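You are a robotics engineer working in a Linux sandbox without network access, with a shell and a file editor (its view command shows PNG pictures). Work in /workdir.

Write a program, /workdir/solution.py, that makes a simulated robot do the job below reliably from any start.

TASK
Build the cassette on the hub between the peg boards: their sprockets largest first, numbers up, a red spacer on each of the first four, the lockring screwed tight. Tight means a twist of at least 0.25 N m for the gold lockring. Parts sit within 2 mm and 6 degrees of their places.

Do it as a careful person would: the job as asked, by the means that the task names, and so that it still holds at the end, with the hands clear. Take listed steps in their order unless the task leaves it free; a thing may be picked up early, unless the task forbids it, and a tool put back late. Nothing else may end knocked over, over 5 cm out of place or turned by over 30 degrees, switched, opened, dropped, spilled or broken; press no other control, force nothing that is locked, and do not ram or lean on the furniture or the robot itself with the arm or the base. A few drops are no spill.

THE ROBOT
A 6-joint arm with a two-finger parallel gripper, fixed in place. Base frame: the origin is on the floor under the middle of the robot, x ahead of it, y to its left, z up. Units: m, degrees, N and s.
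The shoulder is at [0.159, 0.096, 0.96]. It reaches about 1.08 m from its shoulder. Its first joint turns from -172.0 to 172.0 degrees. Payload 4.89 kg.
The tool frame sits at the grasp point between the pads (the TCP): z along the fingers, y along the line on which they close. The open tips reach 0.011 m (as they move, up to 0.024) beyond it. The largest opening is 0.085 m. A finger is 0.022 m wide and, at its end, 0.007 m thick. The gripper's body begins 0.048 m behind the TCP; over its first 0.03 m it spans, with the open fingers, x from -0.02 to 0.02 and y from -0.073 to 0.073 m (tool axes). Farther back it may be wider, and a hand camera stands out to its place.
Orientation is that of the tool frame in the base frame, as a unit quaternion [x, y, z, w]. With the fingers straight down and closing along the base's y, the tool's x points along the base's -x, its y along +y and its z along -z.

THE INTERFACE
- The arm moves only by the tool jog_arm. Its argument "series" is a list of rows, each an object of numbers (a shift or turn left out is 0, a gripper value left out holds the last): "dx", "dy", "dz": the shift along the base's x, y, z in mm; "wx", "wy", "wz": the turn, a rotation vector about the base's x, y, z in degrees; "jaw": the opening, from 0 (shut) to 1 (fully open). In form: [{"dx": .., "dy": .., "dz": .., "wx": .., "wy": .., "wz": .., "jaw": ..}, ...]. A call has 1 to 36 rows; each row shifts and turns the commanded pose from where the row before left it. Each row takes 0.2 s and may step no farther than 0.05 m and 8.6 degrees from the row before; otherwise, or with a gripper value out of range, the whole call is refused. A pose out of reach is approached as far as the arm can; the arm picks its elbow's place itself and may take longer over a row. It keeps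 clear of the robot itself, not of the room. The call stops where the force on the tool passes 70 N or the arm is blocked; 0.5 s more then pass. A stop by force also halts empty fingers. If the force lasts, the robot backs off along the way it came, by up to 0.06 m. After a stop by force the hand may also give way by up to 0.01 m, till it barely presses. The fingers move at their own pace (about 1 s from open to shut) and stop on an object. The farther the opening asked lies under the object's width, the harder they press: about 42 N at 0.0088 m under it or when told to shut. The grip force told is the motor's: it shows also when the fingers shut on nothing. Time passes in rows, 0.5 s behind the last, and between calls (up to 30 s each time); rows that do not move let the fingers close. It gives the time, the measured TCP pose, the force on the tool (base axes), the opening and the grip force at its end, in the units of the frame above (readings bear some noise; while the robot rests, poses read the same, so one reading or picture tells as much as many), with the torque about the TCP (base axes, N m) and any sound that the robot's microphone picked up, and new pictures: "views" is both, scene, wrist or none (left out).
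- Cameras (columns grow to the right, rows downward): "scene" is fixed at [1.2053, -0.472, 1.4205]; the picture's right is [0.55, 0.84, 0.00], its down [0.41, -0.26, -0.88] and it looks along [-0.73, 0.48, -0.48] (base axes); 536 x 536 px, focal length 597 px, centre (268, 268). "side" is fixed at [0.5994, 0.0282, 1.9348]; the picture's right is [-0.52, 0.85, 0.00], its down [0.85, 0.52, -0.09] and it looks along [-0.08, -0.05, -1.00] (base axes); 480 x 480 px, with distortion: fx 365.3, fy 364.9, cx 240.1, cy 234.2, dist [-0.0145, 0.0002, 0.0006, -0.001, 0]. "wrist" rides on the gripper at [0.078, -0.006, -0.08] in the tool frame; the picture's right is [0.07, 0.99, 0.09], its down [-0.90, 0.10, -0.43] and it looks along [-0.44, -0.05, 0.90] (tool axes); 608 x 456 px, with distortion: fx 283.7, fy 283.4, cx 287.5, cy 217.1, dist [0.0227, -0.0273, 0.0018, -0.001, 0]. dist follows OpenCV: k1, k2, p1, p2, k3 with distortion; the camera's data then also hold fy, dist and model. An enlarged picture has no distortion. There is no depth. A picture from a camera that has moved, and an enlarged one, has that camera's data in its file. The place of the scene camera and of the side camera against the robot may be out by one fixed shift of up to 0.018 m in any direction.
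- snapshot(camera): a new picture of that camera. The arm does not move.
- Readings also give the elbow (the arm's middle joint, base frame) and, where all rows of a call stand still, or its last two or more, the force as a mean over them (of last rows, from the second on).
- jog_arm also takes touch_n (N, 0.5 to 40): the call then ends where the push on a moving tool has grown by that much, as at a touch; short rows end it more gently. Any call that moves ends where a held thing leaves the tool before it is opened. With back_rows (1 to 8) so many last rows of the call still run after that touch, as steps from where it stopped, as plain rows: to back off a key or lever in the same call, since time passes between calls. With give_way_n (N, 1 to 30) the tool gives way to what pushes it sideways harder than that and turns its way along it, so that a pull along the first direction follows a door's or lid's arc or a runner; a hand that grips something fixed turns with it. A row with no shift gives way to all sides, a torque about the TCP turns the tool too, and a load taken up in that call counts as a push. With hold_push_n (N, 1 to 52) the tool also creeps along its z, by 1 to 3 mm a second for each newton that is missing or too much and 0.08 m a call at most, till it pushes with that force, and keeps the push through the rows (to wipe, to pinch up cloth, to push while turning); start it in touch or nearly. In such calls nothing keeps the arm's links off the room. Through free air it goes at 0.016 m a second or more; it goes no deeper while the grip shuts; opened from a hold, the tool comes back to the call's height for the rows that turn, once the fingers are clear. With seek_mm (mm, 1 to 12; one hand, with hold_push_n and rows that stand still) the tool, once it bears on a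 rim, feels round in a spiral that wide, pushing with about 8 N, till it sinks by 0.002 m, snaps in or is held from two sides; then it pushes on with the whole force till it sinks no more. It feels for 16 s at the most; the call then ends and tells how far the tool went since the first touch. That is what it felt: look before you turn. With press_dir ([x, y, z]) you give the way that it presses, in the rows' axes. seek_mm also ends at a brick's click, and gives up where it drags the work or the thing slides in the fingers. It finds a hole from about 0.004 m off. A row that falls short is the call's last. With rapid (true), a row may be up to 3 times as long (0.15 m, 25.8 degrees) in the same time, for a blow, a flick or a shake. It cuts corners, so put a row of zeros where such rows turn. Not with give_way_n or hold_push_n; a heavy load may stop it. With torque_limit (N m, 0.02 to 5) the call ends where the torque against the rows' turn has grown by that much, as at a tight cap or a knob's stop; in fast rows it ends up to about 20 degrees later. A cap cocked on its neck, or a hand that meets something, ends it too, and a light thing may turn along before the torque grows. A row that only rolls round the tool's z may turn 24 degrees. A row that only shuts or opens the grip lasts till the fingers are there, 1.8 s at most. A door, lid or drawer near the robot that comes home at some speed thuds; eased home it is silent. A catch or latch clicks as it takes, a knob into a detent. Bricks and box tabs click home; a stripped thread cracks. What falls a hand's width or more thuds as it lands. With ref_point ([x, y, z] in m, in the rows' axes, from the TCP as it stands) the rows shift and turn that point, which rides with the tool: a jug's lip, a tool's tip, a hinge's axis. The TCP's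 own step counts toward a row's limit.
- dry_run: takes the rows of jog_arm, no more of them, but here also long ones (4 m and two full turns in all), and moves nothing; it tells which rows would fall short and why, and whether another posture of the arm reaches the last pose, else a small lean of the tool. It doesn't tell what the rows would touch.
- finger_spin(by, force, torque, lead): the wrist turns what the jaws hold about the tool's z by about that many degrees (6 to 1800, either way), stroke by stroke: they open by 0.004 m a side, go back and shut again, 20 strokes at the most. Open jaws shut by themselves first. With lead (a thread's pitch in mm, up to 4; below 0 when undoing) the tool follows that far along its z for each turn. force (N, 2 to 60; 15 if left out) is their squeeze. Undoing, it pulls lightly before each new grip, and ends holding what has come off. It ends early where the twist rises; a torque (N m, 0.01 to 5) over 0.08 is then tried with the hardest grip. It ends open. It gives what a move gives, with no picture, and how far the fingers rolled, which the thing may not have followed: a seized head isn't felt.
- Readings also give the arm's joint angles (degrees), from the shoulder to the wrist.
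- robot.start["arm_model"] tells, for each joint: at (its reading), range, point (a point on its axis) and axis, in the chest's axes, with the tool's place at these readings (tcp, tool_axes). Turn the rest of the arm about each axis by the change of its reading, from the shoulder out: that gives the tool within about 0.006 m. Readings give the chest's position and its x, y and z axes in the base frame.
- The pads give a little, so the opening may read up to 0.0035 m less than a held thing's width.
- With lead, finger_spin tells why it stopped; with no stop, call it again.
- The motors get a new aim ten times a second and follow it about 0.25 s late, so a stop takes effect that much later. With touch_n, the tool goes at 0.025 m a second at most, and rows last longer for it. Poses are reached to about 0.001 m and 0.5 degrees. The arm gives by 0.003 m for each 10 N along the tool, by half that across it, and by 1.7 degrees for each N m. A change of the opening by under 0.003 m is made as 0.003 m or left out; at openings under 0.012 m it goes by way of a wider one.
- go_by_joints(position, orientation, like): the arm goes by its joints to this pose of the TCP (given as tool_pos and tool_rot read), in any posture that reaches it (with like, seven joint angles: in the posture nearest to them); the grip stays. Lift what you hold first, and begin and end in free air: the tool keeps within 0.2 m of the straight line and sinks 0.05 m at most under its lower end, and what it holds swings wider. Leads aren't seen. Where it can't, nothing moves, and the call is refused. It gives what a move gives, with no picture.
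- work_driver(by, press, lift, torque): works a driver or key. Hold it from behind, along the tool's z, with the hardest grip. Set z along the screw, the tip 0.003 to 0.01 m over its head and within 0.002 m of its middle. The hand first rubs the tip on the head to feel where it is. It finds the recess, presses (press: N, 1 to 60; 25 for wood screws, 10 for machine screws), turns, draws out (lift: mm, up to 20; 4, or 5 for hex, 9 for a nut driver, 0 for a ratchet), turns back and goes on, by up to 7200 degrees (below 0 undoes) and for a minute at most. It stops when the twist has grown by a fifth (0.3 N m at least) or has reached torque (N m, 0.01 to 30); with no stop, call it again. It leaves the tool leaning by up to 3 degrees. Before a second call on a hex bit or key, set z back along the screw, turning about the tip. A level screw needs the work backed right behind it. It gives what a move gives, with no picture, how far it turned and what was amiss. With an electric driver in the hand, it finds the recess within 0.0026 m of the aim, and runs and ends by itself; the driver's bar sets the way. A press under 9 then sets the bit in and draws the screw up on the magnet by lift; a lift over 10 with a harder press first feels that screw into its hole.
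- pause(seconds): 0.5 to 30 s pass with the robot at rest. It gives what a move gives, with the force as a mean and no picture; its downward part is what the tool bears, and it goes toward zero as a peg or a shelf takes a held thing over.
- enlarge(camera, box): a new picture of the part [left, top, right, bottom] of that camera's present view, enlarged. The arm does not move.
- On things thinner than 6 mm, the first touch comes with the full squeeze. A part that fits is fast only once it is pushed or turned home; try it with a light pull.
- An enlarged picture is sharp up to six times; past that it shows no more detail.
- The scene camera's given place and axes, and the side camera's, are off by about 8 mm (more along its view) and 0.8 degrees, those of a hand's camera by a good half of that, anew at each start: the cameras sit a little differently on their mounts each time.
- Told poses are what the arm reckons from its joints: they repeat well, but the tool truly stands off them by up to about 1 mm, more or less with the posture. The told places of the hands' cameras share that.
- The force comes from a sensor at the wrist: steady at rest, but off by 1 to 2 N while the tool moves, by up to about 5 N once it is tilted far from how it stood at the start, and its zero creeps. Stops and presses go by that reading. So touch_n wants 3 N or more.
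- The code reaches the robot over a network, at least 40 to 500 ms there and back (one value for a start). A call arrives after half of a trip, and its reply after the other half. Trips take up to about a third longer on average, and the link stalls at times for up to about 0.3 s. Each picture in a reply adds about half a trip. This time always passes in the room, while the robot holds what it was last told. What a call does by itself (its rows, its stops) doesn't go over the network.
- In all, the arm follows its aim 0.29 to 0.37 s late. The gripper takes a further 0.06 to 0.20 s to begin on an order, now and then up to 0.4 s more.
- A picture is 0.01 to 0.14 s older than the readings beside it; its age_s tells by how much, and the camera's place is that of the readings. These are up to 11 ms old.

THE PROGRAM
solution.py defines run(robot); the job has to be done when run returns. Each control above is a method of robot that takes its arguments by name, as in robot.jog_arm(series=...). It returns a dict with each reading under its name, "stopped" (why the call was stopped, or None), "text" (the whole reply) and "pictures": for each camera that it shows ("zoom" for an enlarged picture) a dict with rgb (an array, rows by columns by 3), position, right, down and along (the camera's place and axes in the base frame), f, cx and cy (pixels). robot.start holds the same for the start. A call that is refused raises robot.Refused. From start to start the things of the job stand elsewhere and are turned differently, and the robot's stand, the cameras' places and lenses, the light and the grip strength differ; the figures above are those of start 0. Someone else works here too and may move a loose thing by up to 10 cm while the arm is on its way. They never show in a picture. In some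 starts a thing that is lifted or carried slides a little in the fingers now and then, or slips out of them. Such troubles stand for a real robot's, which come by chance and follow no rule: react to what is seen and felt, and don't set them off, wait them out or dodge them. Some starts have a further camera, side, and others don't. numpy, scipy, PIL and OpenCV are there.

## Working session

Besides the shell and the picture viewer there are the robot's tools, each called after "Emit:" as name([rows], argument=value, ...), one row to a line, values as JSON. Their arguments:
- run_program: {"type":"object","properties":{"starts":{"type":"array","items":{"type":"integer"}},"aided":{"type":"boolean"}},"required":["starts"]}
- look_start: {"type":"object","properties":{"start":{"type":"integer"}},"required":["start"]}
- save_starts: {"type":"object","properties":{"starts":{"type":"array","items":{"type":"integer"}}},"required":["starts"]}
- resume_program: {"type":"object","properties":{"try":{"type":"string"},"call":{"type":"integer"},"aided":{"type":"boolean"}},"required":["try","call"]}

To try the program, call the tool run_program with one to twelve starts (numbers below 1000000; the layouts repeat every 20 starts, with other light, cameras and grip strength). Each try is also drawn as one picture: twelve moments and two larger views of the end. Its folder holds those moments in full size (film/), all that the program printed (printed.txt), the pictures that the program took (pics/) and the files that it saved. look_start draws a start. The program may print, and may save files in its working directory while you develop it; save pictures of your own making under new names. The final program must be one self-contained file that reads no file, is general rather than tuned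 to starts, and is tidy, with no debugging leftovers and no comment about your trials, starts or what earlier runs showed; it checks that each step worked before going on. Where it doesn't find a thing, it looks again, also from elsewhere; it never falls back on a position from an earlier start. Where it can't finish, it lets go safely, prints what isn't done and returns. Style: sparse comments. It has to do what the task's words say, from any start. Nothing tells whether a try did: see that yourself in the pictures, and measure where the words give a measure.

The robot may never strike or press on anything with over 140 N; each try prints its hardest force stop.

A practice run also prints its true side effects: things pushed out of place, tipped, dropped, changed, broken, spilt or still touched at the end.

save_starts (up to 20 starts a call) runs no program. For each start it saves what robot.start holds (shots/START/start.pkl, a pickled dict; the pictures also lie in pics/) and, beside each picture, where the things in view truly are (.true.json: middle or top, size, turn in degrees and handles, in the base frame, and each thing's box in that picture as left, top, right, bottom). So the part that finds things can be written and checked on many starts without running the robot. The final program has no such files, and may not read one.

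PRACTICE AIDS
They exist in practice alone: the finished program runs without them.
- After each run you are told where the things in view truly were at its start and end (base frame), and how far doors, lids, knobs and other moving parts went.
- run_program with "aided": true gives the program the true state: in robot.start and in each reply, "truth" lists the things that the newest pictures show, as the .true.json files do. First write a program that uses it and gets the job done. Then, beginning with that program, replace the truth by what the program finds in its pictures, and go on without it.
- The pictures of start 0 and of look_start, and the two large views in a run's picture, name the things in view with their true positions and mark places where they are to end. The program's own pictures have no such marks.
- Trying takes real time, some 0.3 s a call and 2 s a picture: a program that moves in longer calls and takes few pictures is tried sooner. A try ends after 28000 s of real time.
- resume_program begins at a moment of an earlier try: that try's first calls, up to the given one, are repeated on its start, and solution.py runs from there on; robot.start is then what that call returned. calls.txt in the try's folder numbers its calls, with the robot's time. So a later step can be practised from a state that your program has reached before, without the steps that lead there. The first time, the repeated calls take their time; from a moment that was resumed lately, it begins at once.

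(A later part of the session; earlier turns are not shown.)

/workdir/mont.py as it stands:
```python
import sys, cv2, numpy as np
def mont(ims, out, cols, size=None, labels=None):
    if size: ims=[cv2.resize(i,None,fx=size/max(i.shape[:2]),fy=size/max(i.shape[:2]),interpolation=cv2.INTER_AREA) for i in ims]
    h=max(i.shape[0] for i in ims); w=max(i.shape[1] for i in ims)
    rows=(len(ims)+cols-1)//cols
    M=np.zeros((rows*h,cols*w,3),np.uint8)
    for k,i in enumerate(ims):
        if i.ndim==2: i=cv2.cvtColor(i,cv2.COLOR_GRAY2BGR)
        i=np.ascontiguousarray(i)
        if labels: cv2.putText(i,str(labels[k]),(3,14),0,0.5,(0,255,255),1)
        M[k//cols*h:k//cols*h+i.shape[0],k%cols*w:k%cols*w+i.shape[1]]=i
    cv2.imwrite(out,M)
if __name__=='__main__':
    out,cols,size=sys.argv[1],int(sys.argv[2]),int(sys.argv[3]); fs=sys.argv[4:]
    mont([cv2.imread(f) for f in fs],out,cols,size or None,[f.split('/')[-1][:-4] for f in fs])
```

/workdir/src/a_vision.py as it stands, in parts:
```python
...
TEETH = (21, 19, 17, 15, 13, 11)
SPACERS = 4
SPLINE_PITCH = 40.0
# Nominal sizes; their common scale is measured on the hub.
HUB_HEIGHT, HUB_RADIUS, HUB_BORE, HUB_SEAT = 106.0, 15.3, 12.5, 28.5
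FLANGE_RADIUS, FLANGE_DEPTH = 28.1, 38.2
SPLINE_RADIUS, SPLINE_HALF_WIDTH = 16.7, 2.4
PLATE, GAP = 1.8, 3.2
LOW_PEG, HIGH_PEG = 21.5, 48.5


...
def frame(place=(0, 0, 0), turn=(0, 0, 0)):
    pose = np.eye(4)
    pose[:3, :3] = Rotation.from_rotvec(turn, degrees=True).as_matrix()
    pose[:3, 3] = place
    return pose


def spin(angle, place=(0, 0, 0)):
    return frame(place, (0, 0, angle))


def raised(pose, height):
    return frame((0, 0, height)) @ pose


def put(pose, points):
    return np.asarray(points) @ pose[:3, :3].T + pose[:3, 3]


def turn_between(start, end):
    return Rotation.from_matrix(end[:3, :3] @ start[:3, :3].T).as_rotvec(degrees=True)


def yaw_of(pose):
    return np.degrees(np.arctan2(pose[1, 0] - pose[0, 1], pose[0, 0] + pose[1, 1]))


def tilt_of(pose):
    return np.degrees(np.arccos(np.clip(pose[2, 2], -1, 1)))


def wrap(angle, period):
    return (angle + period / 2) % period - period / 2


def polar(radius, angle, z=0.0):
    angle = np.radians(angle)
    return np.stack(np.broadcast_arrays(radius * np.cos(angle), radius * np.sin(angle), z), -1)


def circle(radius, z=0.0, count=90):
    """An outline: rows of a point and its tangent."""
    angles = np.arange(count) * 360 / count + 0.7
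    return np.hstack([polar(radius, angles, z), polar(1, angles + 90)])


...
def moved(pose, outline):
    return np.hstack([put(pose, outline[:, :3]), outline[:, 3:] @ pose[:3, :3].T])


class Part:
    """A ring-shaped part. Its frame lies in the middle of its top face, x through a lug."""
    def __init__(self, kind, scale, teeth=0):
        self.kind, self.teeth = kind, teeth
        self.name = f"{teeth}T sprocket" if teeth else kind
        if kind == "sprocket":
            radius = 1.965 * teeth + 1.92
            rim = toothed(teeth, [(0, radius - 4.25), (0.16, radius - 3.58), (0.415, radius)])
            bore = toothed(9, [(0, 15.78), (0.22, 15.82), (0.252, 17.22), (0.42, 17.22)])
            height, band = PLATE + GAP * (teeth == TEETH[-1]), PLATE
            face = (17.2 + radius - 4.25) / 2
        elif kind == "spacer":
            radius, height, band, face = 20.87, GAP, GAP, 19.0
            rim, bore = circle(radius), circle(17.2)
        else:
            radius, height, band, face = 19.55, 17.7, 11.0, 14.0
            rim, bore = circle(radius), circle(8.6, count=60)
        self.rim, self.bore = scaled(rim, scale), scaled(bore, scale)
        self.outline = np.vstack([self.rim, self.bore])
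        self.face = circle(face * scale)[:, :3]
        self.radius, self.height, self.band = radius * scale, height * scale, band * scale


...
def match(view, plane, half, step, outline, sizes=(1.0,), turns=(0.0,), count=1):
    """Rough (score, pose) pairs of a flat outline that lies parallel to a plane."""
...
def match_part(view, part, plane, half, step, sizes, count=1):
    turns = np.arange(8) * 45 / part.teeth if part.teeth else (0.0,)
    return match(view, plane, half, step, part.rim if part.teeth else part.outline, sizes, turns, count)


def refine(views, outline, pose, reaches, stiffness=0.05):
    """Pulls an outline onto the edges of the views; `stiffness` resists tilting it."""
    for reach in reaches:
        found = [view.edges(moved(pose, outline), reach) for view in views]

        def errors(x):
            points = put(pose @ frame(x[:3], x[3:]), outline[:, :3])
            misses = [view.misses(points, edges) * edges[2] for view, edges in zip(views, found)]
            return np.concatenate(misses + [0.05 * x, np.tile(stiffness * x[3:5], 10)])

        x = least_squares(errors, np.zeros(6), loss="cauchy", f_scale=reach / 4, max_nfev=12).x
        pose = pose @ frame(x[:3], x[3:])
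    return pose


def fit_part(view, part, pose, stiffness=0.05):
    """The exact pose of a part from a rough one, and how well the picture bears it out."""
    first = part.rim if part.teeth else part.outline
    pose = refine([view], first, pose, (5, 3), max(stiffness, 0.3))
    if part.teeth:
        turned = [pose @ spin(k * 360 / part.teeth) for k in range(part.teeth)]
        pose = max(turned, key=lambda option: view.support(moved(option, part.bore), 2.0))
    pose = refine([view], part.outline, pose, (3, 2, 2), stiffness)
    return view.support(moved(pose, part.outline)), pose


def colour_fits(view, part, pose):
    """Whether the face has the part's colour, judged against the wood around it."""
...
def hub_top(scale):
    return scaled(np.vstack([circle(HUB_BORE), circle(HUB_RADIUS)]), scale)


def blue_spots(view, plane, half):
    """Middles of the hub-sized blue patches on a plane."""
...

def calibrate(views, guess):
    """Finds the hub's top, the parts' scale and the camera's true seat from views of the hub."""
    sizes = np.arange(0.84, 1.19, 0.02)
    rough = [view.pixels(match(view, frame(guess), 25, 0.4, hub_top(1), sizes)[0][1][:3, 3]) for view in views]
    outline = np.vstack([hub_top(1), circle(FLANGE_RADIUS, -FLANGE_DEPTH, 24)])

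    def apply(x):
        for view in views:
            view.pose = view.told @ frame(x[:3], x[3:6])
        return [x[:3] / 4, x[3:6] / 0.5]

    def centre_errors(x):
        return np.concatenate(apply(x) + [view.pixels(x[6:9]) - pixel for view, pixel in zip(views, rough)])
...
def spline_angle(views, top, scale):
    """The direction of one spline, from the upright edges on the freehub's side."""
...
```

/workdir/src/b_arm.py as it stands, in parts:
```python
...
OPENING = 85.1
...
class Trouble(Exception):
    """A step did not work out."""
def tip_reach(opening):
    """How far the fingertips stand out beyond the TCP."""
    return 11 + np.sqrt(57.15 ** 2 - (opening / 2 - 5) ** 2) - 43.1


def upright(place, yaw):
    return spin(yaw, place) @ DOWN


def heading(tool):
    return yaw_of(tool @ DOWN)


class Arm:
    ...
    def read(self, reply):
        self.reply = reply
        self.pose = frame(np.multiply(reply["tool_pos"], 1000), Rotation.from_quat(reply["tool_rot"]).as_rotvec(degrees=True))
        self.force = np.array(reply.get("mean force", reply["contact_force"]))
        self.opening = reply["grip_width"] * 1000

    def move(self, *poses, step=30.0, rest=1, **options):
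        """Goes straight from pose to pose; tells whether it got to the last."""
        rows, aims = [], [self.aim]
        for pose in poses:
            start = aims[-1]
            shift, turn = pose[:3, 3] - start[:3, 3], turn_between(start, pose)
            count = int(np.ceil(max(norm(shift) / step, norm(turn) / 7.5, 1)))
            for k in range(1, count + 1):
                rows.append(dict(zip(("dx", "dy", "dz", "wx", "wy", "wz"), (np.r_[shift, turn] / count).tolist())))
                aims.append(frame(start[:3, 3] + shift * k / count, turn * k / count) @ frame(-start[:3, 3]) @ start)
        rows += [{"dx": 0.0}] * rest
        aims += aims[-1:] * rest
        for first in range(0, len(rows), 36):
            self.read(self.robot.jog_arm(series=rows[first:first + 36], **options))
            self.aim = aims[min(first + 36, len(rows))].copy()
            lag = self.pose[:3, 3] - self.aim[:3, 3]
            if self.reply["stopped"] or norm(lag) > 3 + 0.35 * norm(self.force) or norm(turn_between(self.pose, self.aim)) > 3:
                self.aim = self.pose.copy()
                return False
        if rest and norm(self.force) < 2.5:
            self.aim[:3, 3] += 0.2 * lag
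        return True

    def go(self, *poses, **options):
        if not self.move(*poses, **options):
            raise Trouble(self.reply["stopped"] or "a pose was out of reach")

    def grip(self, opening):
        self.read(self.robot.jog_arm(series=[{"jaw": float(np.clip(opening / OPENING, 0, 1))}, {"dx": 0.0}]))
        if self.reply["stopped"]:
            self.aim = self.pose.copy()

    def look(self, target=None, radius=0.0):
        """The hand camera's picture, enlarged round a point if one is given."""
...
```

```bash
cd /workdir; head -104 runs/005_start0/printed.txt | cut -c1-135
```

```text
blues [[665.0, -21.0, 925.0], [661.0, -17.0, 925.0], [660.0, -13.0, 925.0]] reds [[549.0, 81.0], [629.0, -351.0], [886.0, -503.0], [530
hub 0.9755814075469971 0.7178849570466999 [-3.85 -1.88 -1.28] [674.25 -18.86 988.99] 1.004360637241015 39.0 yaw 24.223128122418757
21T sprocket found 0.66 0.81 [628.65 256.16 933.35] 0.23
 near 0.82 [-0.07  0.03  0.14] 0.08
 at [ 0.29  0.78 -0.43] [-0.2  0.4  0.2]
 shut 75.2 expect 76.2 [-1.08 -0.08  1.4 ] 41.0
 hand 0.78 [-3.76 -0.22  0.4 ] [ 0.65  0.54 -7.39] w 74.9 vs hub [5.25 0.8  9.07] 0.9 F [-0.06  0.14 -0.78]
 hand 0.79 [-0.01 -0.02  0.04] [-0.03  0.16 -0.01] w 74.9 vs hub [1.07 0.53 3.82] 0.1 F [ 0.12  0.03 -0.71]
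 hand 0.8 [-0.03 -0.   -0.09] [-0.   -0.27 -0.03] w 74.9 vs hub [1.51 0.37 2.09] 0.4 F [-1.14  0.61  4.14]
 down 28.1 False stopped in row 4: the force on the tool changed by as much as was asked; the commanded pose now lies on the row's line
 hand 0.68 [ 0.07  0.09 -4.49] [  12.61   -6.09 -119.89] w 74.5 vs hub [0.51 0.12 4.06] 13.0 F [-2.3 -0.7 -0.2]
 seat 0.17 [ 7.37 -1.95  7.63] 2.0 depth 19.103544287799068
spacer found 0.93 0.85 [534.05 154.97 906.72] 0.13
 near 0.84 [-0.2   0.21  0.92] 0.18
 at [ 0.95 -0.17 -0.18] [0.3 0.3 0.3]
 shut 41.6 expect 41.9 [0.17 0.15 0.39] 40.5
 hand 0.8 [ 0.55  0.   -0.96] [-0.1  -0.07  0.36] w 41.6 vs hub [ 0.22 -0.38 12.49] 0.1 F [ 0.13  0.   -0.65]
 hand 0.81 [-0.01 -0.    0.03] [ 0.   -0.01 -0.03] w 41.6 vs hub [0.61 0.44 5.51] 0.2 F [0.15 0.   0.51]
 hand 0.81 [-0.07  0.    0.08] [-0.03  0.09  0.09] w 41.6 vs hub [0.7  0.6  0.86] 0.3 F [-0.06 -0.12  0.19]
 down 18.8 True None
 hand 0.49 [-28.41   4.03  11.46] [  0.24  -0.36 -25.76] w 41.6 vs hub [ 24.48  15.43 -29.  ] 0.1 F [-0.2 -0.1  0.3]
 seat 0.53 [ 0.19 -0.07  0.5 ] 0.4 depth 23.006585942563113
19T sprocket found 0.86 0.82 [ 742.05 -340.54  933.54] 0.19
 near 0.79 [-0.17  0.03  0.33] 0.02
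 at [0.45 0.04 0.35] [ 0.1 -0.6  0.1]
 shut 77.10000000000001 expect 78.9 [ 0.02 -0.34  0.24] 41.6
 hand 0.77 [0.91 0.   0.11] [0.21 0.06 0.18] w 77.1 vs hub [-0.11  0.02  9.76] 0.5 F [-0.18  0.03 -0.47]
 hand 0.78 [0.   0.   0.01] [ 0.04 -0.02  0.03] w 77.1 vs hub [-0.04 -0.08  4.43] 0.5 F [ 0.16 -0.23 -0.43]
 hand 0.8 [0. 0. 0.] [-0.01  0.01  0.  ] w 77.1 vs hub [ 0.44 -0.39 -0.09] 0.5 F [-0.78  0.18 -0.72]
 down 20.2 True None
 hand 0.53 [ 0.01 -0.    0.  ] [0.04 0.06 0.01] w 77.1 vs hub [  0.18  -0.11 -19.65] 0.5 F [-0.4  0.  -0.2]
 seat 0.45 [-0.   -0.15  1.01] 0.1 depth 20.691735308720148
spacer found 0.87 0.86 [548.26  80.04 906.74] 0.03
 near 0.82 [-0.15  0.05  0.71] 0.09
 at [-0.06 -0.04  0.3 ] [-0.2 -0.3  0.1]
 shut 41.2 expect 41.9 [-0.17 -0.22  0.35] 40.4
 hand 0.79 [ 0.46  0.02 -0.37] [ 0.08 -0.02 -0.28] w 41.2 vs hub [-0.23 -0.45 12.48] 0.2 F [ 0.27  0.02 -0.15]
 hand 0.79 [-0.03 -0.    0.05] [ 0.01 -0.05 -0.13] w 41.2 vs hub [-0.2  -0.29  6.32] 0.1 F [-0.17 -0.33  0.16]
 hand 0.79 [-0.03  0.    0.04] [-0.02 -0.03  0.01] w 41.2 vs hub [-0.   -0.29  1.35] 0.1 F [-0.18 -0.12  0.19]
 down 14.9 True None
 hand 0.46 [ 0.03  0.01 -0.02] [0.01 0.11 0.09] w 41.2 vs hub [  0.08  -0.11 -13.53] 0.2 F [-0.2  0.1 -0.3]
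 seat 0.53 [0.5  0.01 0.65] 0.4 depth 17.854252274203116
17T sprocket found 0.57 0.8 [648.03 129.69 906.32] 0.09
 near 0.77 [ 0.3  -0.04  0.17] 0.08
 at [-0.73  0.21 -0.06] [ 0.2 -0.2 -0.1]
 shut 68.4 expect 71.0 [0.18 0.   0.18] 40.2
 hand 0.77 [-0.63 -0.02  0.15] [-0.75 -0.34  0.04] w 68.4 vs hub [0.98 0.1  9.56] 0.8 F [ 0.01 -0.02 -0.67]
 hand 0.78 [ 0.05 -0.   -0.02] [0.   0.01 0.01] w 68.4 vs hub [-0.34 -0.13  4.13] 0.5 F [ 0.11 -0.04 -0.13]
 hand 0.78 [-0.02  0.    0.01] [-0.    0.01 -0.02] w 68.4 vs hub [-0.11 -0.15 -0.48] 0.5 F [-0.18  0.25 -0.08]
 down 14.9 True None
 hand 0.55 [ 0.07 -0.   -0.07] [ 0.03 -0.02  0.  ] w 68.4 vs hub [ -0.36  -0.07 -14.45] 0.5 F [ 0.  -0.2  2. ]
 seat 0.45 [-0.18  0.02  1.31] 0.2 depth 15.399500387426173
spacer found 0.78 0.88 [ 619.09 -269.91  906.88] 0.13
 near 0.82 [-0.1  -0.25  0.89] 0.17
 at [ 0.51 -0.29 -0.54] [ 0.  -0.3  0.3]
 shut 40.5 expect 41.9 [ 0.03 -0.34  0.36] 40.5
 hand 0.81 [ 0.77  0.02 -1.22] [ 0.28 -0.15 -0.41] w 40.5 vs hub [-0.7  -0.21 11.94] 0.2 F [ 0.25 -0.24 -0.07]
 hand 0.79 [-0.    0.    0.01] [ 0.04 -0.01 -0.08] w 40.5 vs hub [-0.2   0.17  5.1 ] 0.2 F [ 0.18 -0.13 -0.12]
 hand 0.8 [-0.03  0.    0.05] [-0.04 -0.05  0.09] w 40.5 vs hub [0.1  0.4  1.34] 0.3 F [ 0.08 -0.32 -0.19]
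 down 8.9 True None
 hand 0.52 [ 0.01 -0.   -0.  ] [-0.05  0.08  0.11] w 40.5 vs hub [-0.28  0.19 -7.67] 0.3 F [0.1 0.1 2. ]
 seat 0.57 [0.2  0.05 0.8 ] 0.3 depth 12.706614993742122
15T sprocket found 0.76 0.81 [ 714.11 -209.78  906.23] 0.32
 near 0.73 [-0.16 -0.28  0.41] 0.05
 at [ 0.59 -0.52 -0.14] [ 0.1 -0.6  0. ]
 shut 60.400000000000006 expect 63.1 [ 0.38 -0.43  0.25] 41.2
 hand 0.74 [ 0.1   0.01 -0.58] [ 1.18 -0.24 -0.33] w 60.4 vs hub [ 0.13 -0.05  9.64] 1.1 F [ 0.15 -0.19 -0.46]
 hand 0.78 [ 0.01 -0.02  0.01] [ -0.53  -2.48 119.98] w 60.4 vs hub [0.19 0.05 4.13] 0.3 F [-0.03 -0.49 -0.24]
 hand 0.79 [-0.03  0.01  0.04] [-0.01 -0.   -0.  ] w 60.4 vs hub [ 0.28 -0.29 -0.29] 0.2 F [ 0.12 -0.27  0.07]
 down 9.4 True None
 hand 0.58 [ 0.09 -0.   -0.09] [-0.    0.12  0.05] w 60.4 vs hub [-0.04 -0.01 -8.28] 0.3 F [ 0.  -0.4  2.3]
 seat 0.45 [-0.04  0.27  1.58] 0.1 depth 10.122481862685218
spacer found 0.73 0.91 [ 631.32 -355.3   907.27] 0.18
 near 0.84 [-0.32  0.19  0.61] 0.13
 at [ 0.48 -0.5   0.57] [ 0.4 -0.1  0.1]
 shut 40.5 expect 41.9 [ 0.44 -0.31  0.37] 40.8
 hand 0.79 [ 0.75  0.   -0.06] [-0.13  0.04  0.36] w 40.5 vs hub [-0.55 -0.48 11.96] 0.5 F [ 0.26 -0.08 -0.53]
 hand 0.79 [-0.07  0.01  0.1 ] [-0.03 -0.09 -0.12] w 40.5 vs hub [-0.7  -0.47  5.85] 0.4 F [ 0.26 -0.33  0.04]
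 hand 0.8 [-0.02  0.    0.03] [-0.02 -0.03 -0.06] w 40.5 vs hub [-0.39 -0.14  1.03] 0.4 F [ 0.26 -0.44 -0.03]
 down 4.8 True None
 hand 0.65 [-0.01  0.01  0.02] [ 0.02  0.01 -0.03] w 40.5 vs hub [-0.13  0.02 -3.68] 0.4 F [ 0.1 -0.5  1. ]
 seat 0.73 [0.03 0.06 0.98] 0.2 depth 7.527974339210428
13T sprocket found 0.46 0.76 [524.18 238.83 906.52] 0.32
 near 0.73 [0.14 0.15 0.13] 0.07
 at [ 0.12 -0.13  0.19] [ 0.7  0.  -0.3]
 shut 53.6 expect 55.2 [ 0.55 -0.15  1.2 ] 41.3
 hand 0.74 [-0.07 -0.02  0.43] [ 0.43 -0.07 -0.05] w 53.6 vs hub [-0.09 -0.26  9.17] 0.7 F [ 0.59 -0.48 -0.5 ]
 hand 0.76 [-0.01  0.    0.01] [-0.04 -0.02  0.03] w 53.6 vs hub [-0.03 -0.36  4.34] 0.2 F [ 0.52 -0.37 -0.3 ]
 hand 0.75 [-0.03  0.01  0.03] [ 0.    0.01 -0.03] w 53.6 vs hub [ 0.18 -0.24  0.1 ] 0.2 F [ 1.02 -0.32 -0.36]
 down 5.7 True None
 hand 0.53 [ 0.04  0.01 -0.07] [ 0.06 -0.14  0.1 ] w 53.6 vs hub [-0.19 -0.21 -4.91] 0.0 F [ 0.6 -0.8  1.4]
 seat 0.25 [-1.21 -0.72  4.17] 1.6 depth 2.546163384866808
11T sprocket found 0.73 0.72 [ 606.78 -196.85  910.09] 0.37
 near 0.67 [-0.05  0.21  0.04] 0.08
 at [ 0.02 -0.35 -0.2 ] [ 0.3 -0.5 -0.2]
 shut 46.0 expect 47.3 [ 0.47 -0.66  0.  ] 40.9
 hand 0.69 [-0.06 -0.01  0.24] [ 0.33 -0.07  0.18] w 46.0 vs hub [-0.3   0.44 12.89] 0.2 F [ 0.11 -0.15 -0.48]
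 hand 0.69 [ 0.02  0.   -0.02] [-0.01  0.03  0.  ] w 46.0 vs hub [0.32 0.05 7.36] 0.3 F [ 0.04 -0.72 -0.26]
 hand 0.69 [-0. -0.  0.] [-0.02 -0.02 -0.01] w 46.0 vs hub [ 0.18 -0.05  3.13] 0.3 F [ 0.31 -0.08 -0.37]
 down 3.5 True None
 hand 0.65 [-0.07  0.01  0.09] [-0.02 -0.09  0.04] w 46.0 vs hub [ 0.08  0.05 -0.03] 0.2 F [ 0.4 -0.6  2. ]
 seat 0.64 [-0.08  0.22  1.44] 0.2 depth 0.2641180745293495
lockring found 0.79 0.6 [560.28 -77.47 899.56] 1.03
 near 0.6 [ 0.52  0.21 -0.03] 0.09
```

View /workdir/runs/005_start0/film.png

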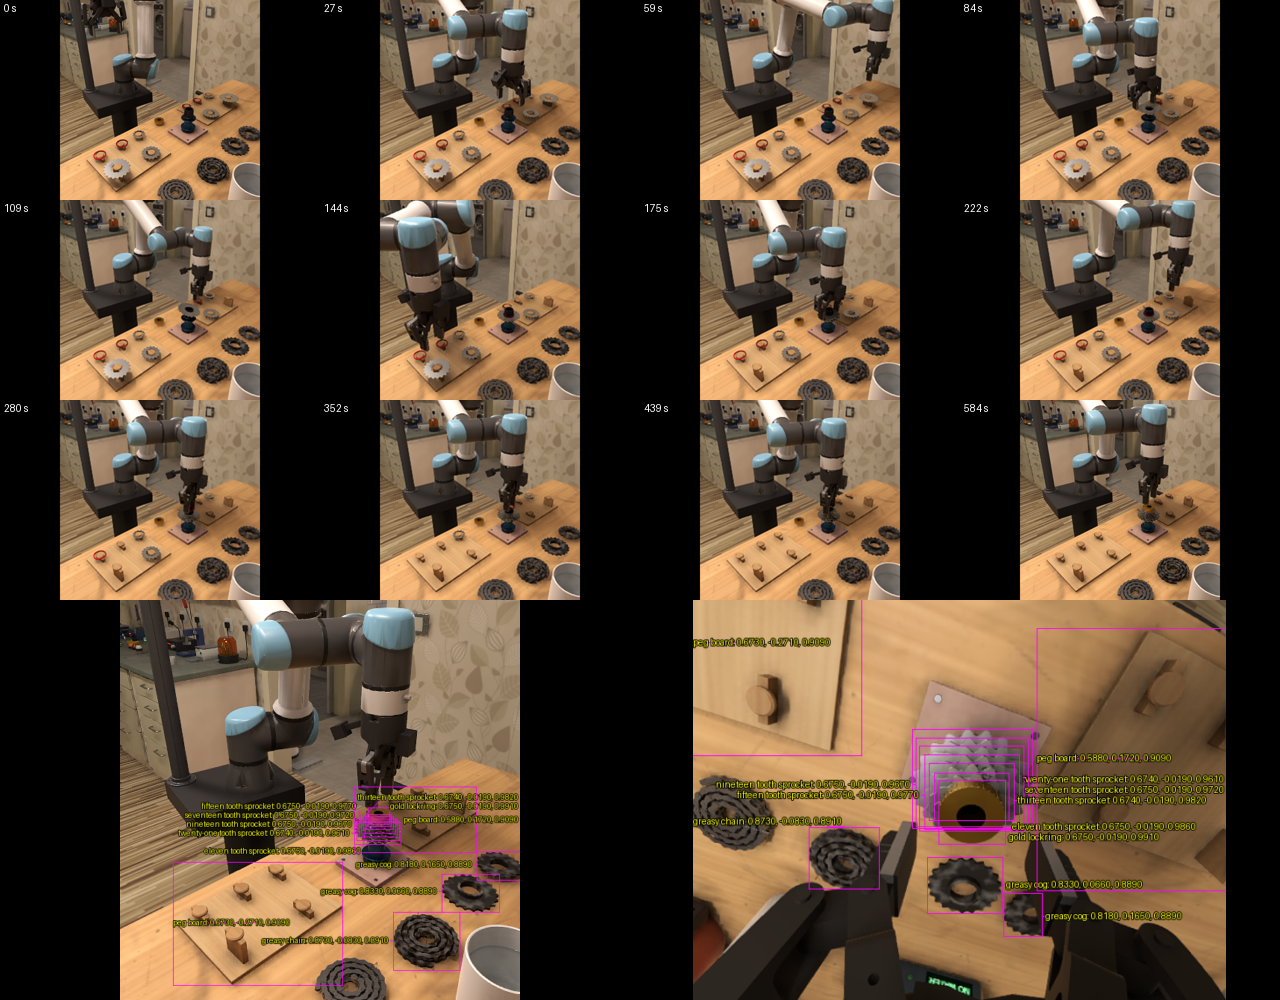

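```bash
cd /workdir && python3 mont.py view/a.png 4 480 $(ls runs/005_start0/pics/*zoom.png | sed -n '16,17p;20,21p;24p;26,28p') $(ls runs/005_start0/pics/*zoom.png | tail -19 | sed -n '1p;8p;11p;19p')
```

```text
(no output)
```

View /workdir/view/a.png

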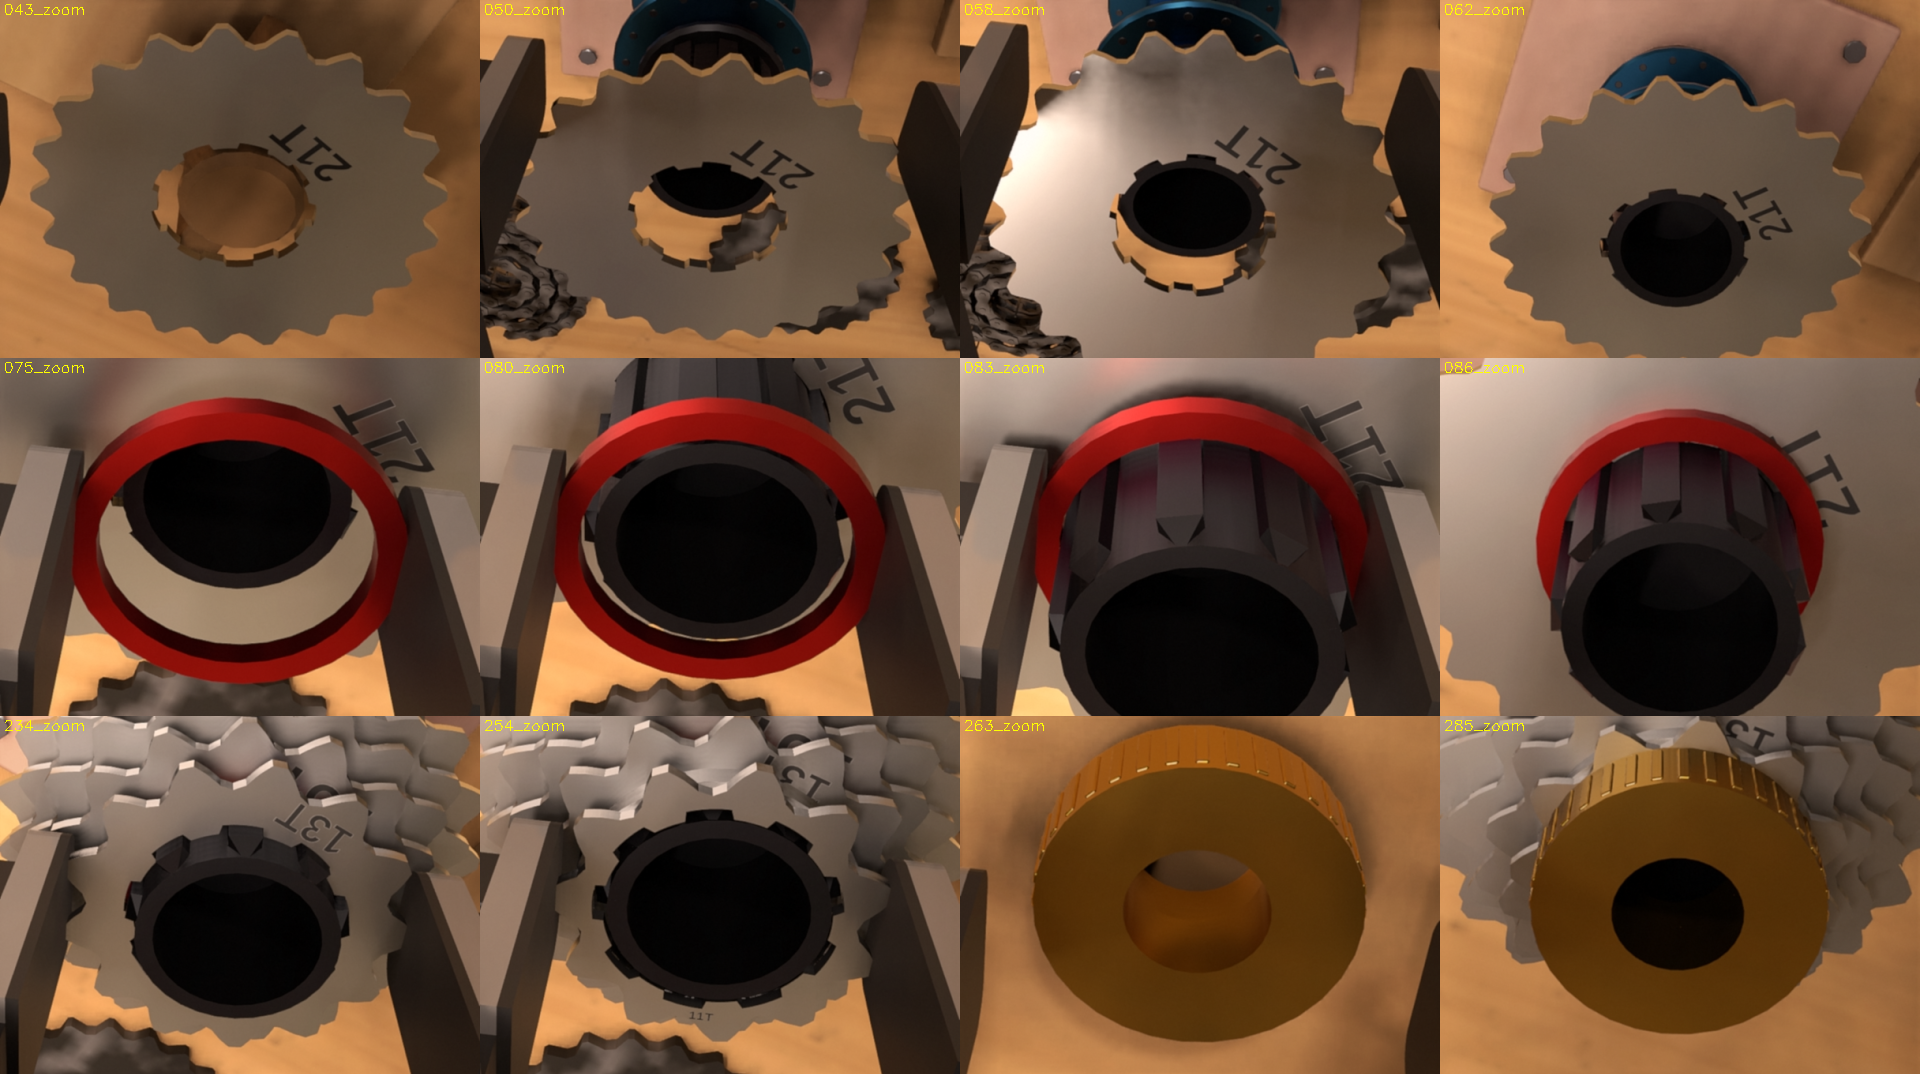

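```bash
cd /workdir && python3 - <<'E'
s=open('src/a_vision.py').read()
s=s.replace("PLATE, GAP = 1.8, 3.2\nLOW_PEG, HIGH_PEG = 21.5, 48.5\n","PLATE, GAP = 2.0, 3.2\n")
s=s.replace("106.0, 15.3, 12.5, 28.5","106.0, 15.3, 12.5, 28.3")
s=s.replace("19.55, 17.7, 11.0, 14.0","19.55, 17.7, 10.2, 14.0")
s=s.replace('''def fit_part(view, part, pose, stiffness=0.05):
    """The exact pose of a part from a rough one, and how well the picture bears it out."""
    first = part.rim if part.teeth else part.outline
    pose = refine([view], first, pose, (5, 3), max(stiffness, 0.3))
    if part.teeth:
        turned = [pose @ spin(k * 360 / part.teeth) for k in range(part.teeth)]
        pose = max(turned, key=lambda option: view.support(moved(option, part.bore), 2.0))
    pose = refine([view], part.outline, pose, (3, 2, 2), stiffness)
    return view.support(moved(pose, part.outline)), pose
''','''def fit_part(view, part, pose):
    """How well the picture bears out a part near a rough pose, and its exact pose."""
    pose = refine(view, part.rim if part.teeth else part.outline, pose, (8, 5, 3), 0.2)
    if part.teeth:
        turned = [pose @ spin(k * 360 / part.teeth) for k in range(part.teeth // np.gcd(part.teeth, 9))]
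        pose = max(turned, key=lambda option: view.support(moved(option, part.bore), 2.0))
    pose = refine(view, part.outline, pose, (3, 2, 2))
    return view.support(moved(pose, part.outline)), pose


def best_of(options):
    return max(options, key=lambda option: option[0])


def tilts(*angles):
    """Tilts by these angles in all directions."""
    return [frame(turn=polar(angle, way)) for angle in angles
            for way in np.linspace(0, 360, max(1, round(angle / 2)), endpoint=False)]


def locate(view, part, guess, half):
    """Like fit_part, for a part that may be some way off the guess and tilted against it."""
    best = fit_part(view, part, guess)
    for leans, sizes in ((tilts(0), np.arange(0.91, 1.1, 0.015)), (tilts(12, 24, 36), np.arange(0.91, 1.1, 0.03))):
        if best[0] > part.clear:
            break
        rough = [match_part(view, part, guess @ lean, half, 0.6, sizes)[0] for lean in leans]
        rough.sort(key=lambda option: -option[0])
        best = best_of([best] + [fit_part(view, part, pose) for _, pose in rough[:4]])
    return best
''')
s=s.replace('''def refine(views, outline, pose, reaches, stiffness=0.05):
    """Pulls an outline onto the edges of the views; `stiffness` resists tilting it."""
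    for reach in reaches:
        found = [view.edges(moved(pose, outline), reach) for view in views]

        def errors(x):
            points = put(pose @ frame(x[:3], x[3:]), outline[:, :3])
            misses = [view.misses(points, edges) * edges[2] for view, edges in zip(views, found)]
            return np.concatenate(misses + [0.05 * x, np.tile(stiffness * x[3:5], 10)])
''','''def refine(view, outline, pose, reaches, stiffness=0.05):
    """Pulls an outline onto the picture's edges; `stiffness` resists tilting it."""
    for reach in reaches:
        edges = view.edges(moved(pose, outline), reach)

        def errors(x):
            misses = view.misses(put(pose @ frame(x[:3], x[3:]), outline[:, :3]), edges)
            return np.r_[misses * edges[2], 0.05 * x, np.tile(stiffness * x[3:5], 10)]
''')
s=s.replace("        self.outline = np.vstack([self.rim, self.bore])\n","        self.outline = np.vstack([self.rim, self.bore])\n        self.clear = {\"sprocket\": 0.66, \"spacer\": 0.72, \"lockring\": 0.58}[kind]\n")
s=s.replace('''def calibrate(views, guess):
    """Finds the hub's top, the parts' scale and the camera's true seat from views of the hub."""
    sizes = np.arange(0.84, 1.19, 0.02)
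    rough = [view.pixels(match(view, frame(guess), 25, 0.4, hub_top(1), sizes)[0][1][:3, 3]) for view in views]
''','''def hub_pixel(view, guess):
    score, pose = match(view, frame(guess), 25, 0.4, hub_top(1), np.arange(0.82, 1.21, 0.02))[0]
    return view.pixels(pose[:3, 3])


def triangulate_hub(views, guess):
    pixels = [hub_pixel(view, guess) for view in views]
    return least_squares(lambda x: np.ravel([view.pixels(x) for view in views]) - np.ravel(pixels), guess).x


def calibrate(views, guess):
    """Finds the hub's top, the parts' scale and the camera's true seat from views of the hub."""
    rough = [hub_pixel(view, guess) for view in views]
''')
open('src/a_vision.py','w').write(s)
E
cat > src/c_job.py <<'E'


# --------------------------------------------------------------------- job

def hand_points(opening):
    """Points on the outside of the fingers, the gripper's body and its camera, in the tool frame."""
    inner, tip = opening / 2, tip_reach(opening)
    boxes = [((-11, 11), (inner, inner + 8), (tip - 38, tip)),
             ((-20, 20), (inner - 8, inner + 26), (-48, tip - 38)),
             ((-20, 20), (0, 73), (-78, -48)),
             ((-40, 40), (0, 45), (-150, -78)),
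             ((55, 100), (0, 28), (-110, -68))]
    points = np.vstack([np.stack(np.meshgrid(*[np.linspace(*span, 7) for span in box]), -1).reshape(-1, 3) for box in boxes])
    return np.vstack([points, points * [1, -1, 1]])


class Job:
    def __init__(self, robot):
        self.arm = Arm(robot)
        self.surveys = []
        self.emptied = []
        self.held = None

    # ---- the hub

    def sweep(self, yaws, bench):
        """Blue things and red rings on the bench, seen from high up."""
        spacer = Part("spacer", 1.0)
        blues, reds = [], []
        for yaw in yaws:
            self.arm.go(upright(polar(440, yaw, bench + 350), yaw))
            view = self.arm.look()
            plane = spin(yaw, polar(620, yaw, bench + 25))
            blues += blue_spots(view, raised(plane, 20), 380)
            for score, pose in match_part(view, spacer, plane, 380, 1.5, (0.93, 1.0, 1.07), 12):
                ray = pose[:3, 3] - view.eye
                place = (view.eye + ray * (plane[2, 3] - view.eye[2]) / ray[2])[:2]
                if score > 0.3 and colour_fits(view, spacer, pose) and all(norm(place - red) > 40 for red in reds):
                    reds.append(place)
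        return blues, reds

    def find_hub(self):
        side = 1 if self.arm.pose[1, 3] > 0 else -1
        bench = self.arm.reply["chest position"][2] * 1000 - 80
        for yaws in ((30, 0, -30), (-50, -15, 15, 50)):
            blues, reds = self.sweep(np.multiply(yaws, side), bench)
            options = []
            for spot in blues:
                near = np.array([red for red in reds if 70 < norm(red - spot[:2]) < 420])
                if len(near) >= 2:
                    row = np.linalg.svd(near - near.mean(0))[2][0]
                    along = (near - spot[:2]) @ row
                    if along.min() < 0 < along.max():
                        yaw = wrap(np.degrees(np.arctan2(row[1], row[0])) + 90, 180)
                        options.append((len(near) - norm(near.mean(0) - spot[:2]) / 100, spot, yaw))
            log('sweep', np.round(blues).tolist(), np.round(reds).tolist(), options)
            if options and self.measure_hub(*best_of(options)[1:]):
                return
        raise Trouble("no hub was found between the peg boards")

    def measure_hub(self, spot, yaw):
        arm = self.arm
        eye = (upright((0, 0, 0), yaw) @ arm.mount)[:3, 3]
        arm.go(upright(spot + [0, 0, 270] - eye, yaw))
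        score, flange = match(arm.look(spot, 75), frame(spot + [0, 0, 23]), 45, 0.7, circle(FLANGE_RADIUS),
                              np.arange(0.9, 1.16, 0.02))[0]
        if score < 0.5:
            return False
        guess = np.r_[flange[:2, 3], spot[2] + 23 + FLANGE_DEPTH]

        def view_from(pose, radius):
            arm.go(pose, rest=2)
            return arm.look(guess - [0, 0, 12], radius)

        views = [view_from(upright(guess + offset, yaw), 48) for offset in ([0, 0, 170] - eye, [0, 0, 130])]
        first = guess
        guess = triangulate_hub(views, guess)
        if norm(guess - first) > 35:
            return False
        for turn, lean in ((0, (0, 0)), (80, (0, 0)), (0, (22, 0)), (0, (0, -18)), (0, (-22, 0)), (-80, (0, 0))):
            above = upright((0, 0, 58 if any(lean) else 45), 0)
            views.append(view_from(spin(yaw + turn, guess) @ frame(turn=(*lean, 0)) @ above, 38))
        support, fix, top, scale = calibrate(views, guess)
        log('hub', score, support, fix[:3, 3], top, 'guess', first - top, guess - top, scale, 'yaw', yaw)
        if support < 0.45:
            arm.go(upright(guess + [0, 0, 150], yaw))
            return False
        arm.fix, self.scale, self.yaw = fix, scale, yaw
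        self.hub = spin(spline_angle(views, top, scale) + SPLINE_PITCH / 2, top)
        log('spline', yaw_of(self.hub), [float(spline_angle([v], top, scale)) for v in views[2:]])
        self.bench = top[2] - HUB_HEIGHT * scale
        self.level = top[2] - HUB_SEAT * scale
        self.floor = self.bench
        self.cruise = top[2] + 55
        return True

    # ---- finding parts

    def travel(self, goal, **options):
        arm = self.arm
        height = max(self.cruise, min(goal[2, 3], arm.aim[2, 3]))
        way = [raised(pose, height - pose[2, 3]) for pose in (arm.aim, goal) if pose[2, 3] < height - 1]
        arm.go(*way, goal, **options)

    def survey(self, spots):
        self.surveys, self.emptied = [], []
        for spot in spots:
            middle = put(spin(self.yaw, (*self.hub[:2, 3], self.bench + 25)), (*spot, 0))
            self.travel(spin(self.yaw, middle) @ upright((-10, 0, 250), 0))
            self.surveys.append((self.arm.look(middle, 185), middle))

    def sightings(self, part, leans, sizes):
        """Likely poses of a part in the survey pictures, the best first."""
        options = []
        for view, middle in self.surveys:
            for lean in leans:
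                options += [(score, pose) for score, pose in match_part(view, part, frame(middle) @ lean, 230, 0.9, sizes, 6)
                            if score > 0.33 and colour_fits(view, part, pose)]
        options.sort(key=lambda option: -option[0])
        log('sightings', [(round(s, 2), *np.round(p[:3, 3]).tolist()) for s, p in options[:5]])
        return [pose for _, pose in options]

    def find(self, part):
        for spots in ((), ((-40, -190), (-40, 0), (-40, 190))):
            if spots:
                self.survey(spots)
            looks = 0
            for rough in self.sightings(part, tilts(0), np.arange(0.93, 1.11, 0.027)):
                place = rough[:2, 3]
                if looks == 2 or any(norm(place - other) < 25 for other in self.emptied + [self.hub[:2, 3]]):
                    continue
                looks += 1
                self.emptied.append(place)
                self.travel(upright((*place, self.cruise), self.yaw), rest=2)
                view = self.arm.look(rough[:3, 3], part.radius + 18)
                support, pose = locate(view, part, rough, 16)
                log(part.name, 'found', support, pose[:3, 3], 'tilt', tilt_of(pose), 'yaw', yaw_of(pose))
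                if support > 0.8 * part.clear and colour_fits(view, part, pose):
                    return pose
        raise Trouble(f"the {part.name} was not found")

    # ---- picking

    def grasps(self, part, pose):
        """(tool pose, width) pairs that take a part by its rim, the best first."""
        width, back, first = 2 * part.radius, 0.0, self.yaw - yaw_of(pose)
        depth = part.band - 2 if part.kind == "lockring" else part.band + 4
        if part.teeth:
            # The toothed rim bears on the pads like a twelve-sided ring.
            corner = part.radius - 0.65
            width, first = 2 * corner * np.cos(np.radians(15)), 15
            if width > OPENING - 3:
                width, back, first = 2 * (corner - 12 * np.tan(np.radians(15))), 12 + 11, 0
        options = []
        for turn in first + np.arange(0, 360, 30):
            tool = pose @ spin(turn) @ upright((-back, 0, tip_reach(width) - depth), 0)
            swing = abs(wrap(heading(tool) - self.yaw, 360))
            if swing < 100:
                options.append((swing, tool, width))
        options.sort(key=lambda option: option[0])
        return [option[1:] for option in options]

    def pick(self, part, pose):
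        arm = self.arm
        tool, width = self.grasps(part, pose)[0]
        held = inv(tool) @ pose
        arm.grip(width + 9)
        self.travel(raised(tool, 14), rest=2)
        support, seen = locate(arm.look(pose[:3, 3], part.radius + 7), part, pose, 6)
        log(' near', support, seen[:3, 3] - pose[:3, 3], tilt_of(seen))
        if support < 0.8 * part.clear or norm(seen[:3, 3] - pose[:3, 3]) > 3:
            raise Trouble(f"the {part.name} has moved")
        tool = frame(seen[:3, 3] - pose[:3, 3]) @ tool
        arm.settle(raised(tool, 10))
        arm.go(frame((0, 0, tool[2, 3] - arm.aim[2, 3])) @ arm.aim, step=2, touch_n=4)
        log(' at', arm.pose[:3, 3] - tool[:3, 3], arm.force)
        arm.grip(0)
        log(' shut', arm.opening, 'expect', width, arm.force, arm.reply['grasp_force'])
        if abs(arm.opening - width) > 5:
            raise Trouble(f"the fingers missed the {part.name}")
        self.held, self.width = held, arm.opening
        arm.go(raised(arm.aim, 12), step=4, rest=0)

    def check_grip(self, part):
        """Measures anew how the part sits in the fingers, and gives its pose."""
        arm = self.arm
        view = arm.look((arm.pose @ self.held)[:3, 3], part.radius + 8)
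        support, pose = locate(view, part, arm.pose @ self.held, 9)
        new = inv(arm.pose) @ pose
        log(' hand', support, new[:3, 3] - self.held[:3, 3], turn_between(self.held, new), 'w', arm.opening, 'vs hub', pose[:3, 3] - self.hub[:3, 3], tilt_of(pose), 'F', arm.force)
        if support < 0.75 * part.clear:
            raise Trouble(f"the {part.name} is not seen in the fingers")
        self.held = new
        return pose

    # ---- placing

    def mouth(self, part):
        """The hub's top, turned as the held part has to be."""
        yaw = yaw_of(upright((0, 0, 0), self.yaw) @ self.held)
        if part.teeth:
            yaw -= wrap(yaw - yaw_of(self.hub), SPLINE_PITCH)
        return spin(yaw, self.hub[:3, 3])

    def tool_for(self, part, mouth, height, back=0.0, dip=0.0):
        """The tool pose that holds the part's underside over the hub, set back and with its near edge dipped."""
        offset = frame(polar(-back, self.yaw, height), polar(-dip, self.yaw + 90))
        return frame(mouth[:3, 3]) @ offset @ spin(yaw_of(mouth), (0, 0, part.height)) @ inv(self.held)

    def thread_on(self, part):
        """Starts the held part on the hub. A thin sprocket is hooked on by its near edge first."""
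        arm = self.arm
        hook = part.teeth and part.height == part.band
        if hook:
            path = [(5, 2, 6), (0.3, 2, 6), (0.3, -0.7, 6), (-1.5, -0.5, 3), (-3, 0, 0)]
        else:
            path = [(4, 0, 0), (-3 if part.kind == "lockring" else -part.height - 0.5, 0, 0)]
        mouth = self.mouth(part)
        self.travel(self.tool_for(part, mouth, 14, *path[0][1:]), rest=2)
        for _ in range(5):
            self.check_grip(part)
            arm.settle(self.tool_for(part, mouth, *path[0]))
            log(' start', (arm.pose - self.tool_for(part, mouth, *path[0]))[:3, 3])
            arm.move(*[self.tool_for(part, mouth, *point) for point in path[1:]], step=1, rest=2, touch_n=8)
            log(' in', arm.reply['stopped'])
            pose = self.check_grip(part)
            under = put(pose, (0, 0, -part.height)) - mouth[:3, 3]
            if under[2] < path[-1][0] + 1.3 and norm(under[:2]) < 1.5 and tilt_of(pose) < 5:
                return mouth
            arm.go(raised(arm.aim, 8), step=2, rest=2)
        raise Trouble(f"the {part.name} does not go onto the hub")

    def slide_down(self, part, mouth):
        arm = self.arm
        tool = self.tool_for(part, mouth, 0)
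        tips = put(tool, hand_points(self.width))[:, 2].min()
        height = max(self.level - mouth[2, 3], self.floor - tips) + 0.8
        now = put(arm.pose @ self.held, (0, 0, -part.height))[2] - mouth[2, 3]
        arm.move(raised(tool, now), raised(tool, min(now, height)), step=1.5, touch_n=7)
        log(' down', height, arm.pose[:3, 3] - raised(tool, height)[:3, 3], arm.force, arm.reply['stopped'])
        self.let_go()

    def let_go(self):
        self.arm.grip(self.arm.opening + 9)
        self.held = None

    def seat_of(self, part):
        return frame((*self.hub[:2, 3], self.level + (part.band if part.kind == "lockring" else part.height)))

    def seated(self, part):
        """Whether the part is seen in its place on the hub."""
        seat = self.seat_of(part)
        for turn in (0, 50, -50):
            self.travel(upright(self.hub[:3, 3] + [0, 0, 55], self.yaw + turn), rest=2)
            view = self.arm.look(seat[:3, 3], part.radius + 8)
            support, pose = fit_on_hub(view, part, seat, self.hub)
            log(' seat', support, pose[:3, 3] - seat[:3, 3], tilt_of(pose), 'depth', (self.hub[2, 3] - pose[2, 3]) / self.scale)
            if support > 0.35 and norm(pose[:3, 3] - seat[:3, 3]) < 1.5 and tilt_of(pose) < 3:
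                return True
        return False

    def screw_down(self, part, mouth):
        arm = self.arm
        arm.move(self.tool_for(part, mouth, part.band - part.height), step=0.7, touch_n=4)
        self.check_grip(part)
        self.held = None
        for _ in range(6):
            arm.read(arm.robot.finger_spin(by=1800, force=30, torque=0.45, lead=1.0))
            arm.aim = arm.pose.copy()
            log(' spin', arm.reply['text'][arm.reply['text'].find('fingers rolled'):].replace('\n', ' | '), arm.pose[:3, 3] - mouth[:3, 3])
            if arm.reply["stopped"]:
                break

    def install(self, part):
        for _ in range(4):
            try:
                self.pick(part, self.find(part))
                mouth = self.thread_on(part)
                if part.kind == "lockring":
                    self.screw_down(part, mouth)
                else:
                    self.slide_down(part, mouth)
            except Trouble as trouble:
                log('TROUBLE', trouble, self.arm.pose[:3, 3] - self.hub[:3, 3], self.arm.opening)
                self.let_go()
                self.arm.grip(OPENING)
            if self.seated(part):
                self.level += part.height
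                if part.teeth:
                    self.floor = self.level
                return
        raise Trouble(f"the {part.name} could not be put in its place")

    def build(self):
        self.find_hub()
        self.survey(((-40, -190), (-40, 190)))
        parts = []
        for k, teeth in enumerate(TEETH):
            parts.append(Part("sprocket", self.scale, teeth))
            if k < SPACERS:
                parts.append(Part("spacer", self.scale))
        for part in parts + [Part("lockring", self.scale)]:
            self.install(part)


def run(robot):
    try:
        Job(robot).build()
        print("The cassette is built and its lockring is tight.")
    except Trouble as trouble:
        print("not done:", trouble)
E
cat >> src/a_vision.py <<'E'


def fit_on_hub(view, part, seat, hub):
    """Like fit_part, for a part on the splines, where the hub hides some of it."""
    def shown(pose):
        points = put(pose, part.outline[:, :3])
        rays = (view.eye - points) * (np.maximum(hub[2, 3] - points[:, 2:], 0) / (view.eye[2] - points[:, 2:]))
        passes = [norm((points + share * rays - hub[:3, 3])[:, :2], axis=1) for share in (0.25, 0.5, 0.75, 1)]
        return part.outline[np.min(passes, axis=0) >= np.minimum(17, norm(part.outline[:, :2], axis=1) - 0.3)]

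    turns = yaw_of(hub) + SPLINE_PITCH * np.arange(9 if part.teeth else 1)
    options = [raised(seat, lift) @ spin(turn) for lift in np.arange(-0.8, 4.1, 0.4) for turn in turns]
    pose = max(options, key=lambda option: view.support(moved(option, shown(option)), 2.5))
    outline = shown(pose)
    pose = refine(view, outline, pose, (4, 3, 2), 0.5)
    return view.support(moved(pose, outline)), pose
E
python3 - <<'E'
s=open('/workdir/src/b_arm.py').read()
s=s.replace('''    def grip(self''','''    def settle(self, pose):
        """Goes to a pose as exactly as the arm's steps allow."""
        self.go(pose, step=4, rest=2)
        for _ in range(3):
            if norm(self.pose[:2, 3] - pose[:2, 3]) < 0.6 and abs(self.pose[2, 3] - pose[2, 3]) < 0.7:
                break
            self.aim[:3, 3] += 0.5 * (self.pose[:3, 3] - self.aim[:3, 3])
            self.go(pose, rest=2)
        self.aim[:3, 3] = pose[:3, 3]

    def grip(self''').replace("step=30.0","step=22.0")
open('/workdir/src/b_arm.py','w').write(s)
E
cat > src/dev.py <<'E'


import pickle as _pickle, traceback as _tb
_LOG = []
_VIEWS = []
np.set_printoptions(precision=2, suppress=True, linewidth=200, legacy='1.25')
def log(*a):
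    _LOG.append(' '.join(f'{x:.2f}' if isinstance(x, (float, np.floating)) else str(x) for x in a))
_look = Arm.look
def _look2(self, target=None, radius=0.0):
    v = _look(self, target, radius)
    _VIEWS.append((len(_LOG), target, self.fix, self.pose))
    log(f'   #view {len(_VIEWS) - 1} t={self.reply["time_s"]}')
    return v
Arm.look = _look2
_read = Arm.read
def _read2(self, reply):
    _read(self, reply)
    extra = [l for l in reply['text'].split('\n') if l.split(':')[0] not in ('time_s', 'tool_pos', 'tool_rot', 'contact_force', 'mean force', 'torque', 'grip_width', 'grasp_force', 'joint angles', 'elbow', 'chest position', 'chest axes', 'fingers rolled', 'strokes') and not l.startswith('joints allow')]
    if extra: log('   NOTE', reply['time_s'], ' | '.join(extra)[:200])
Arm.read = _read2
_run = run
def run(robot):
    try:
        _run(robot)
    except Exception:
        log('CRASH', _tb.format_exc())
        raise
    finally:
        open('log.txt', 'w').write('\n'.join(_LOG) + '\n')
        _pickle.dump(_VIEWS, open('views.pkl', 'wb'))
E
cat > mk.sh <<'E'
cat src/a_vision.py src/b_arm.py src/c_job.py src/dev.py $@ > solution.py; python3 -c "import solution"
E
sh mk.sh
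```

```text
(no output)
```

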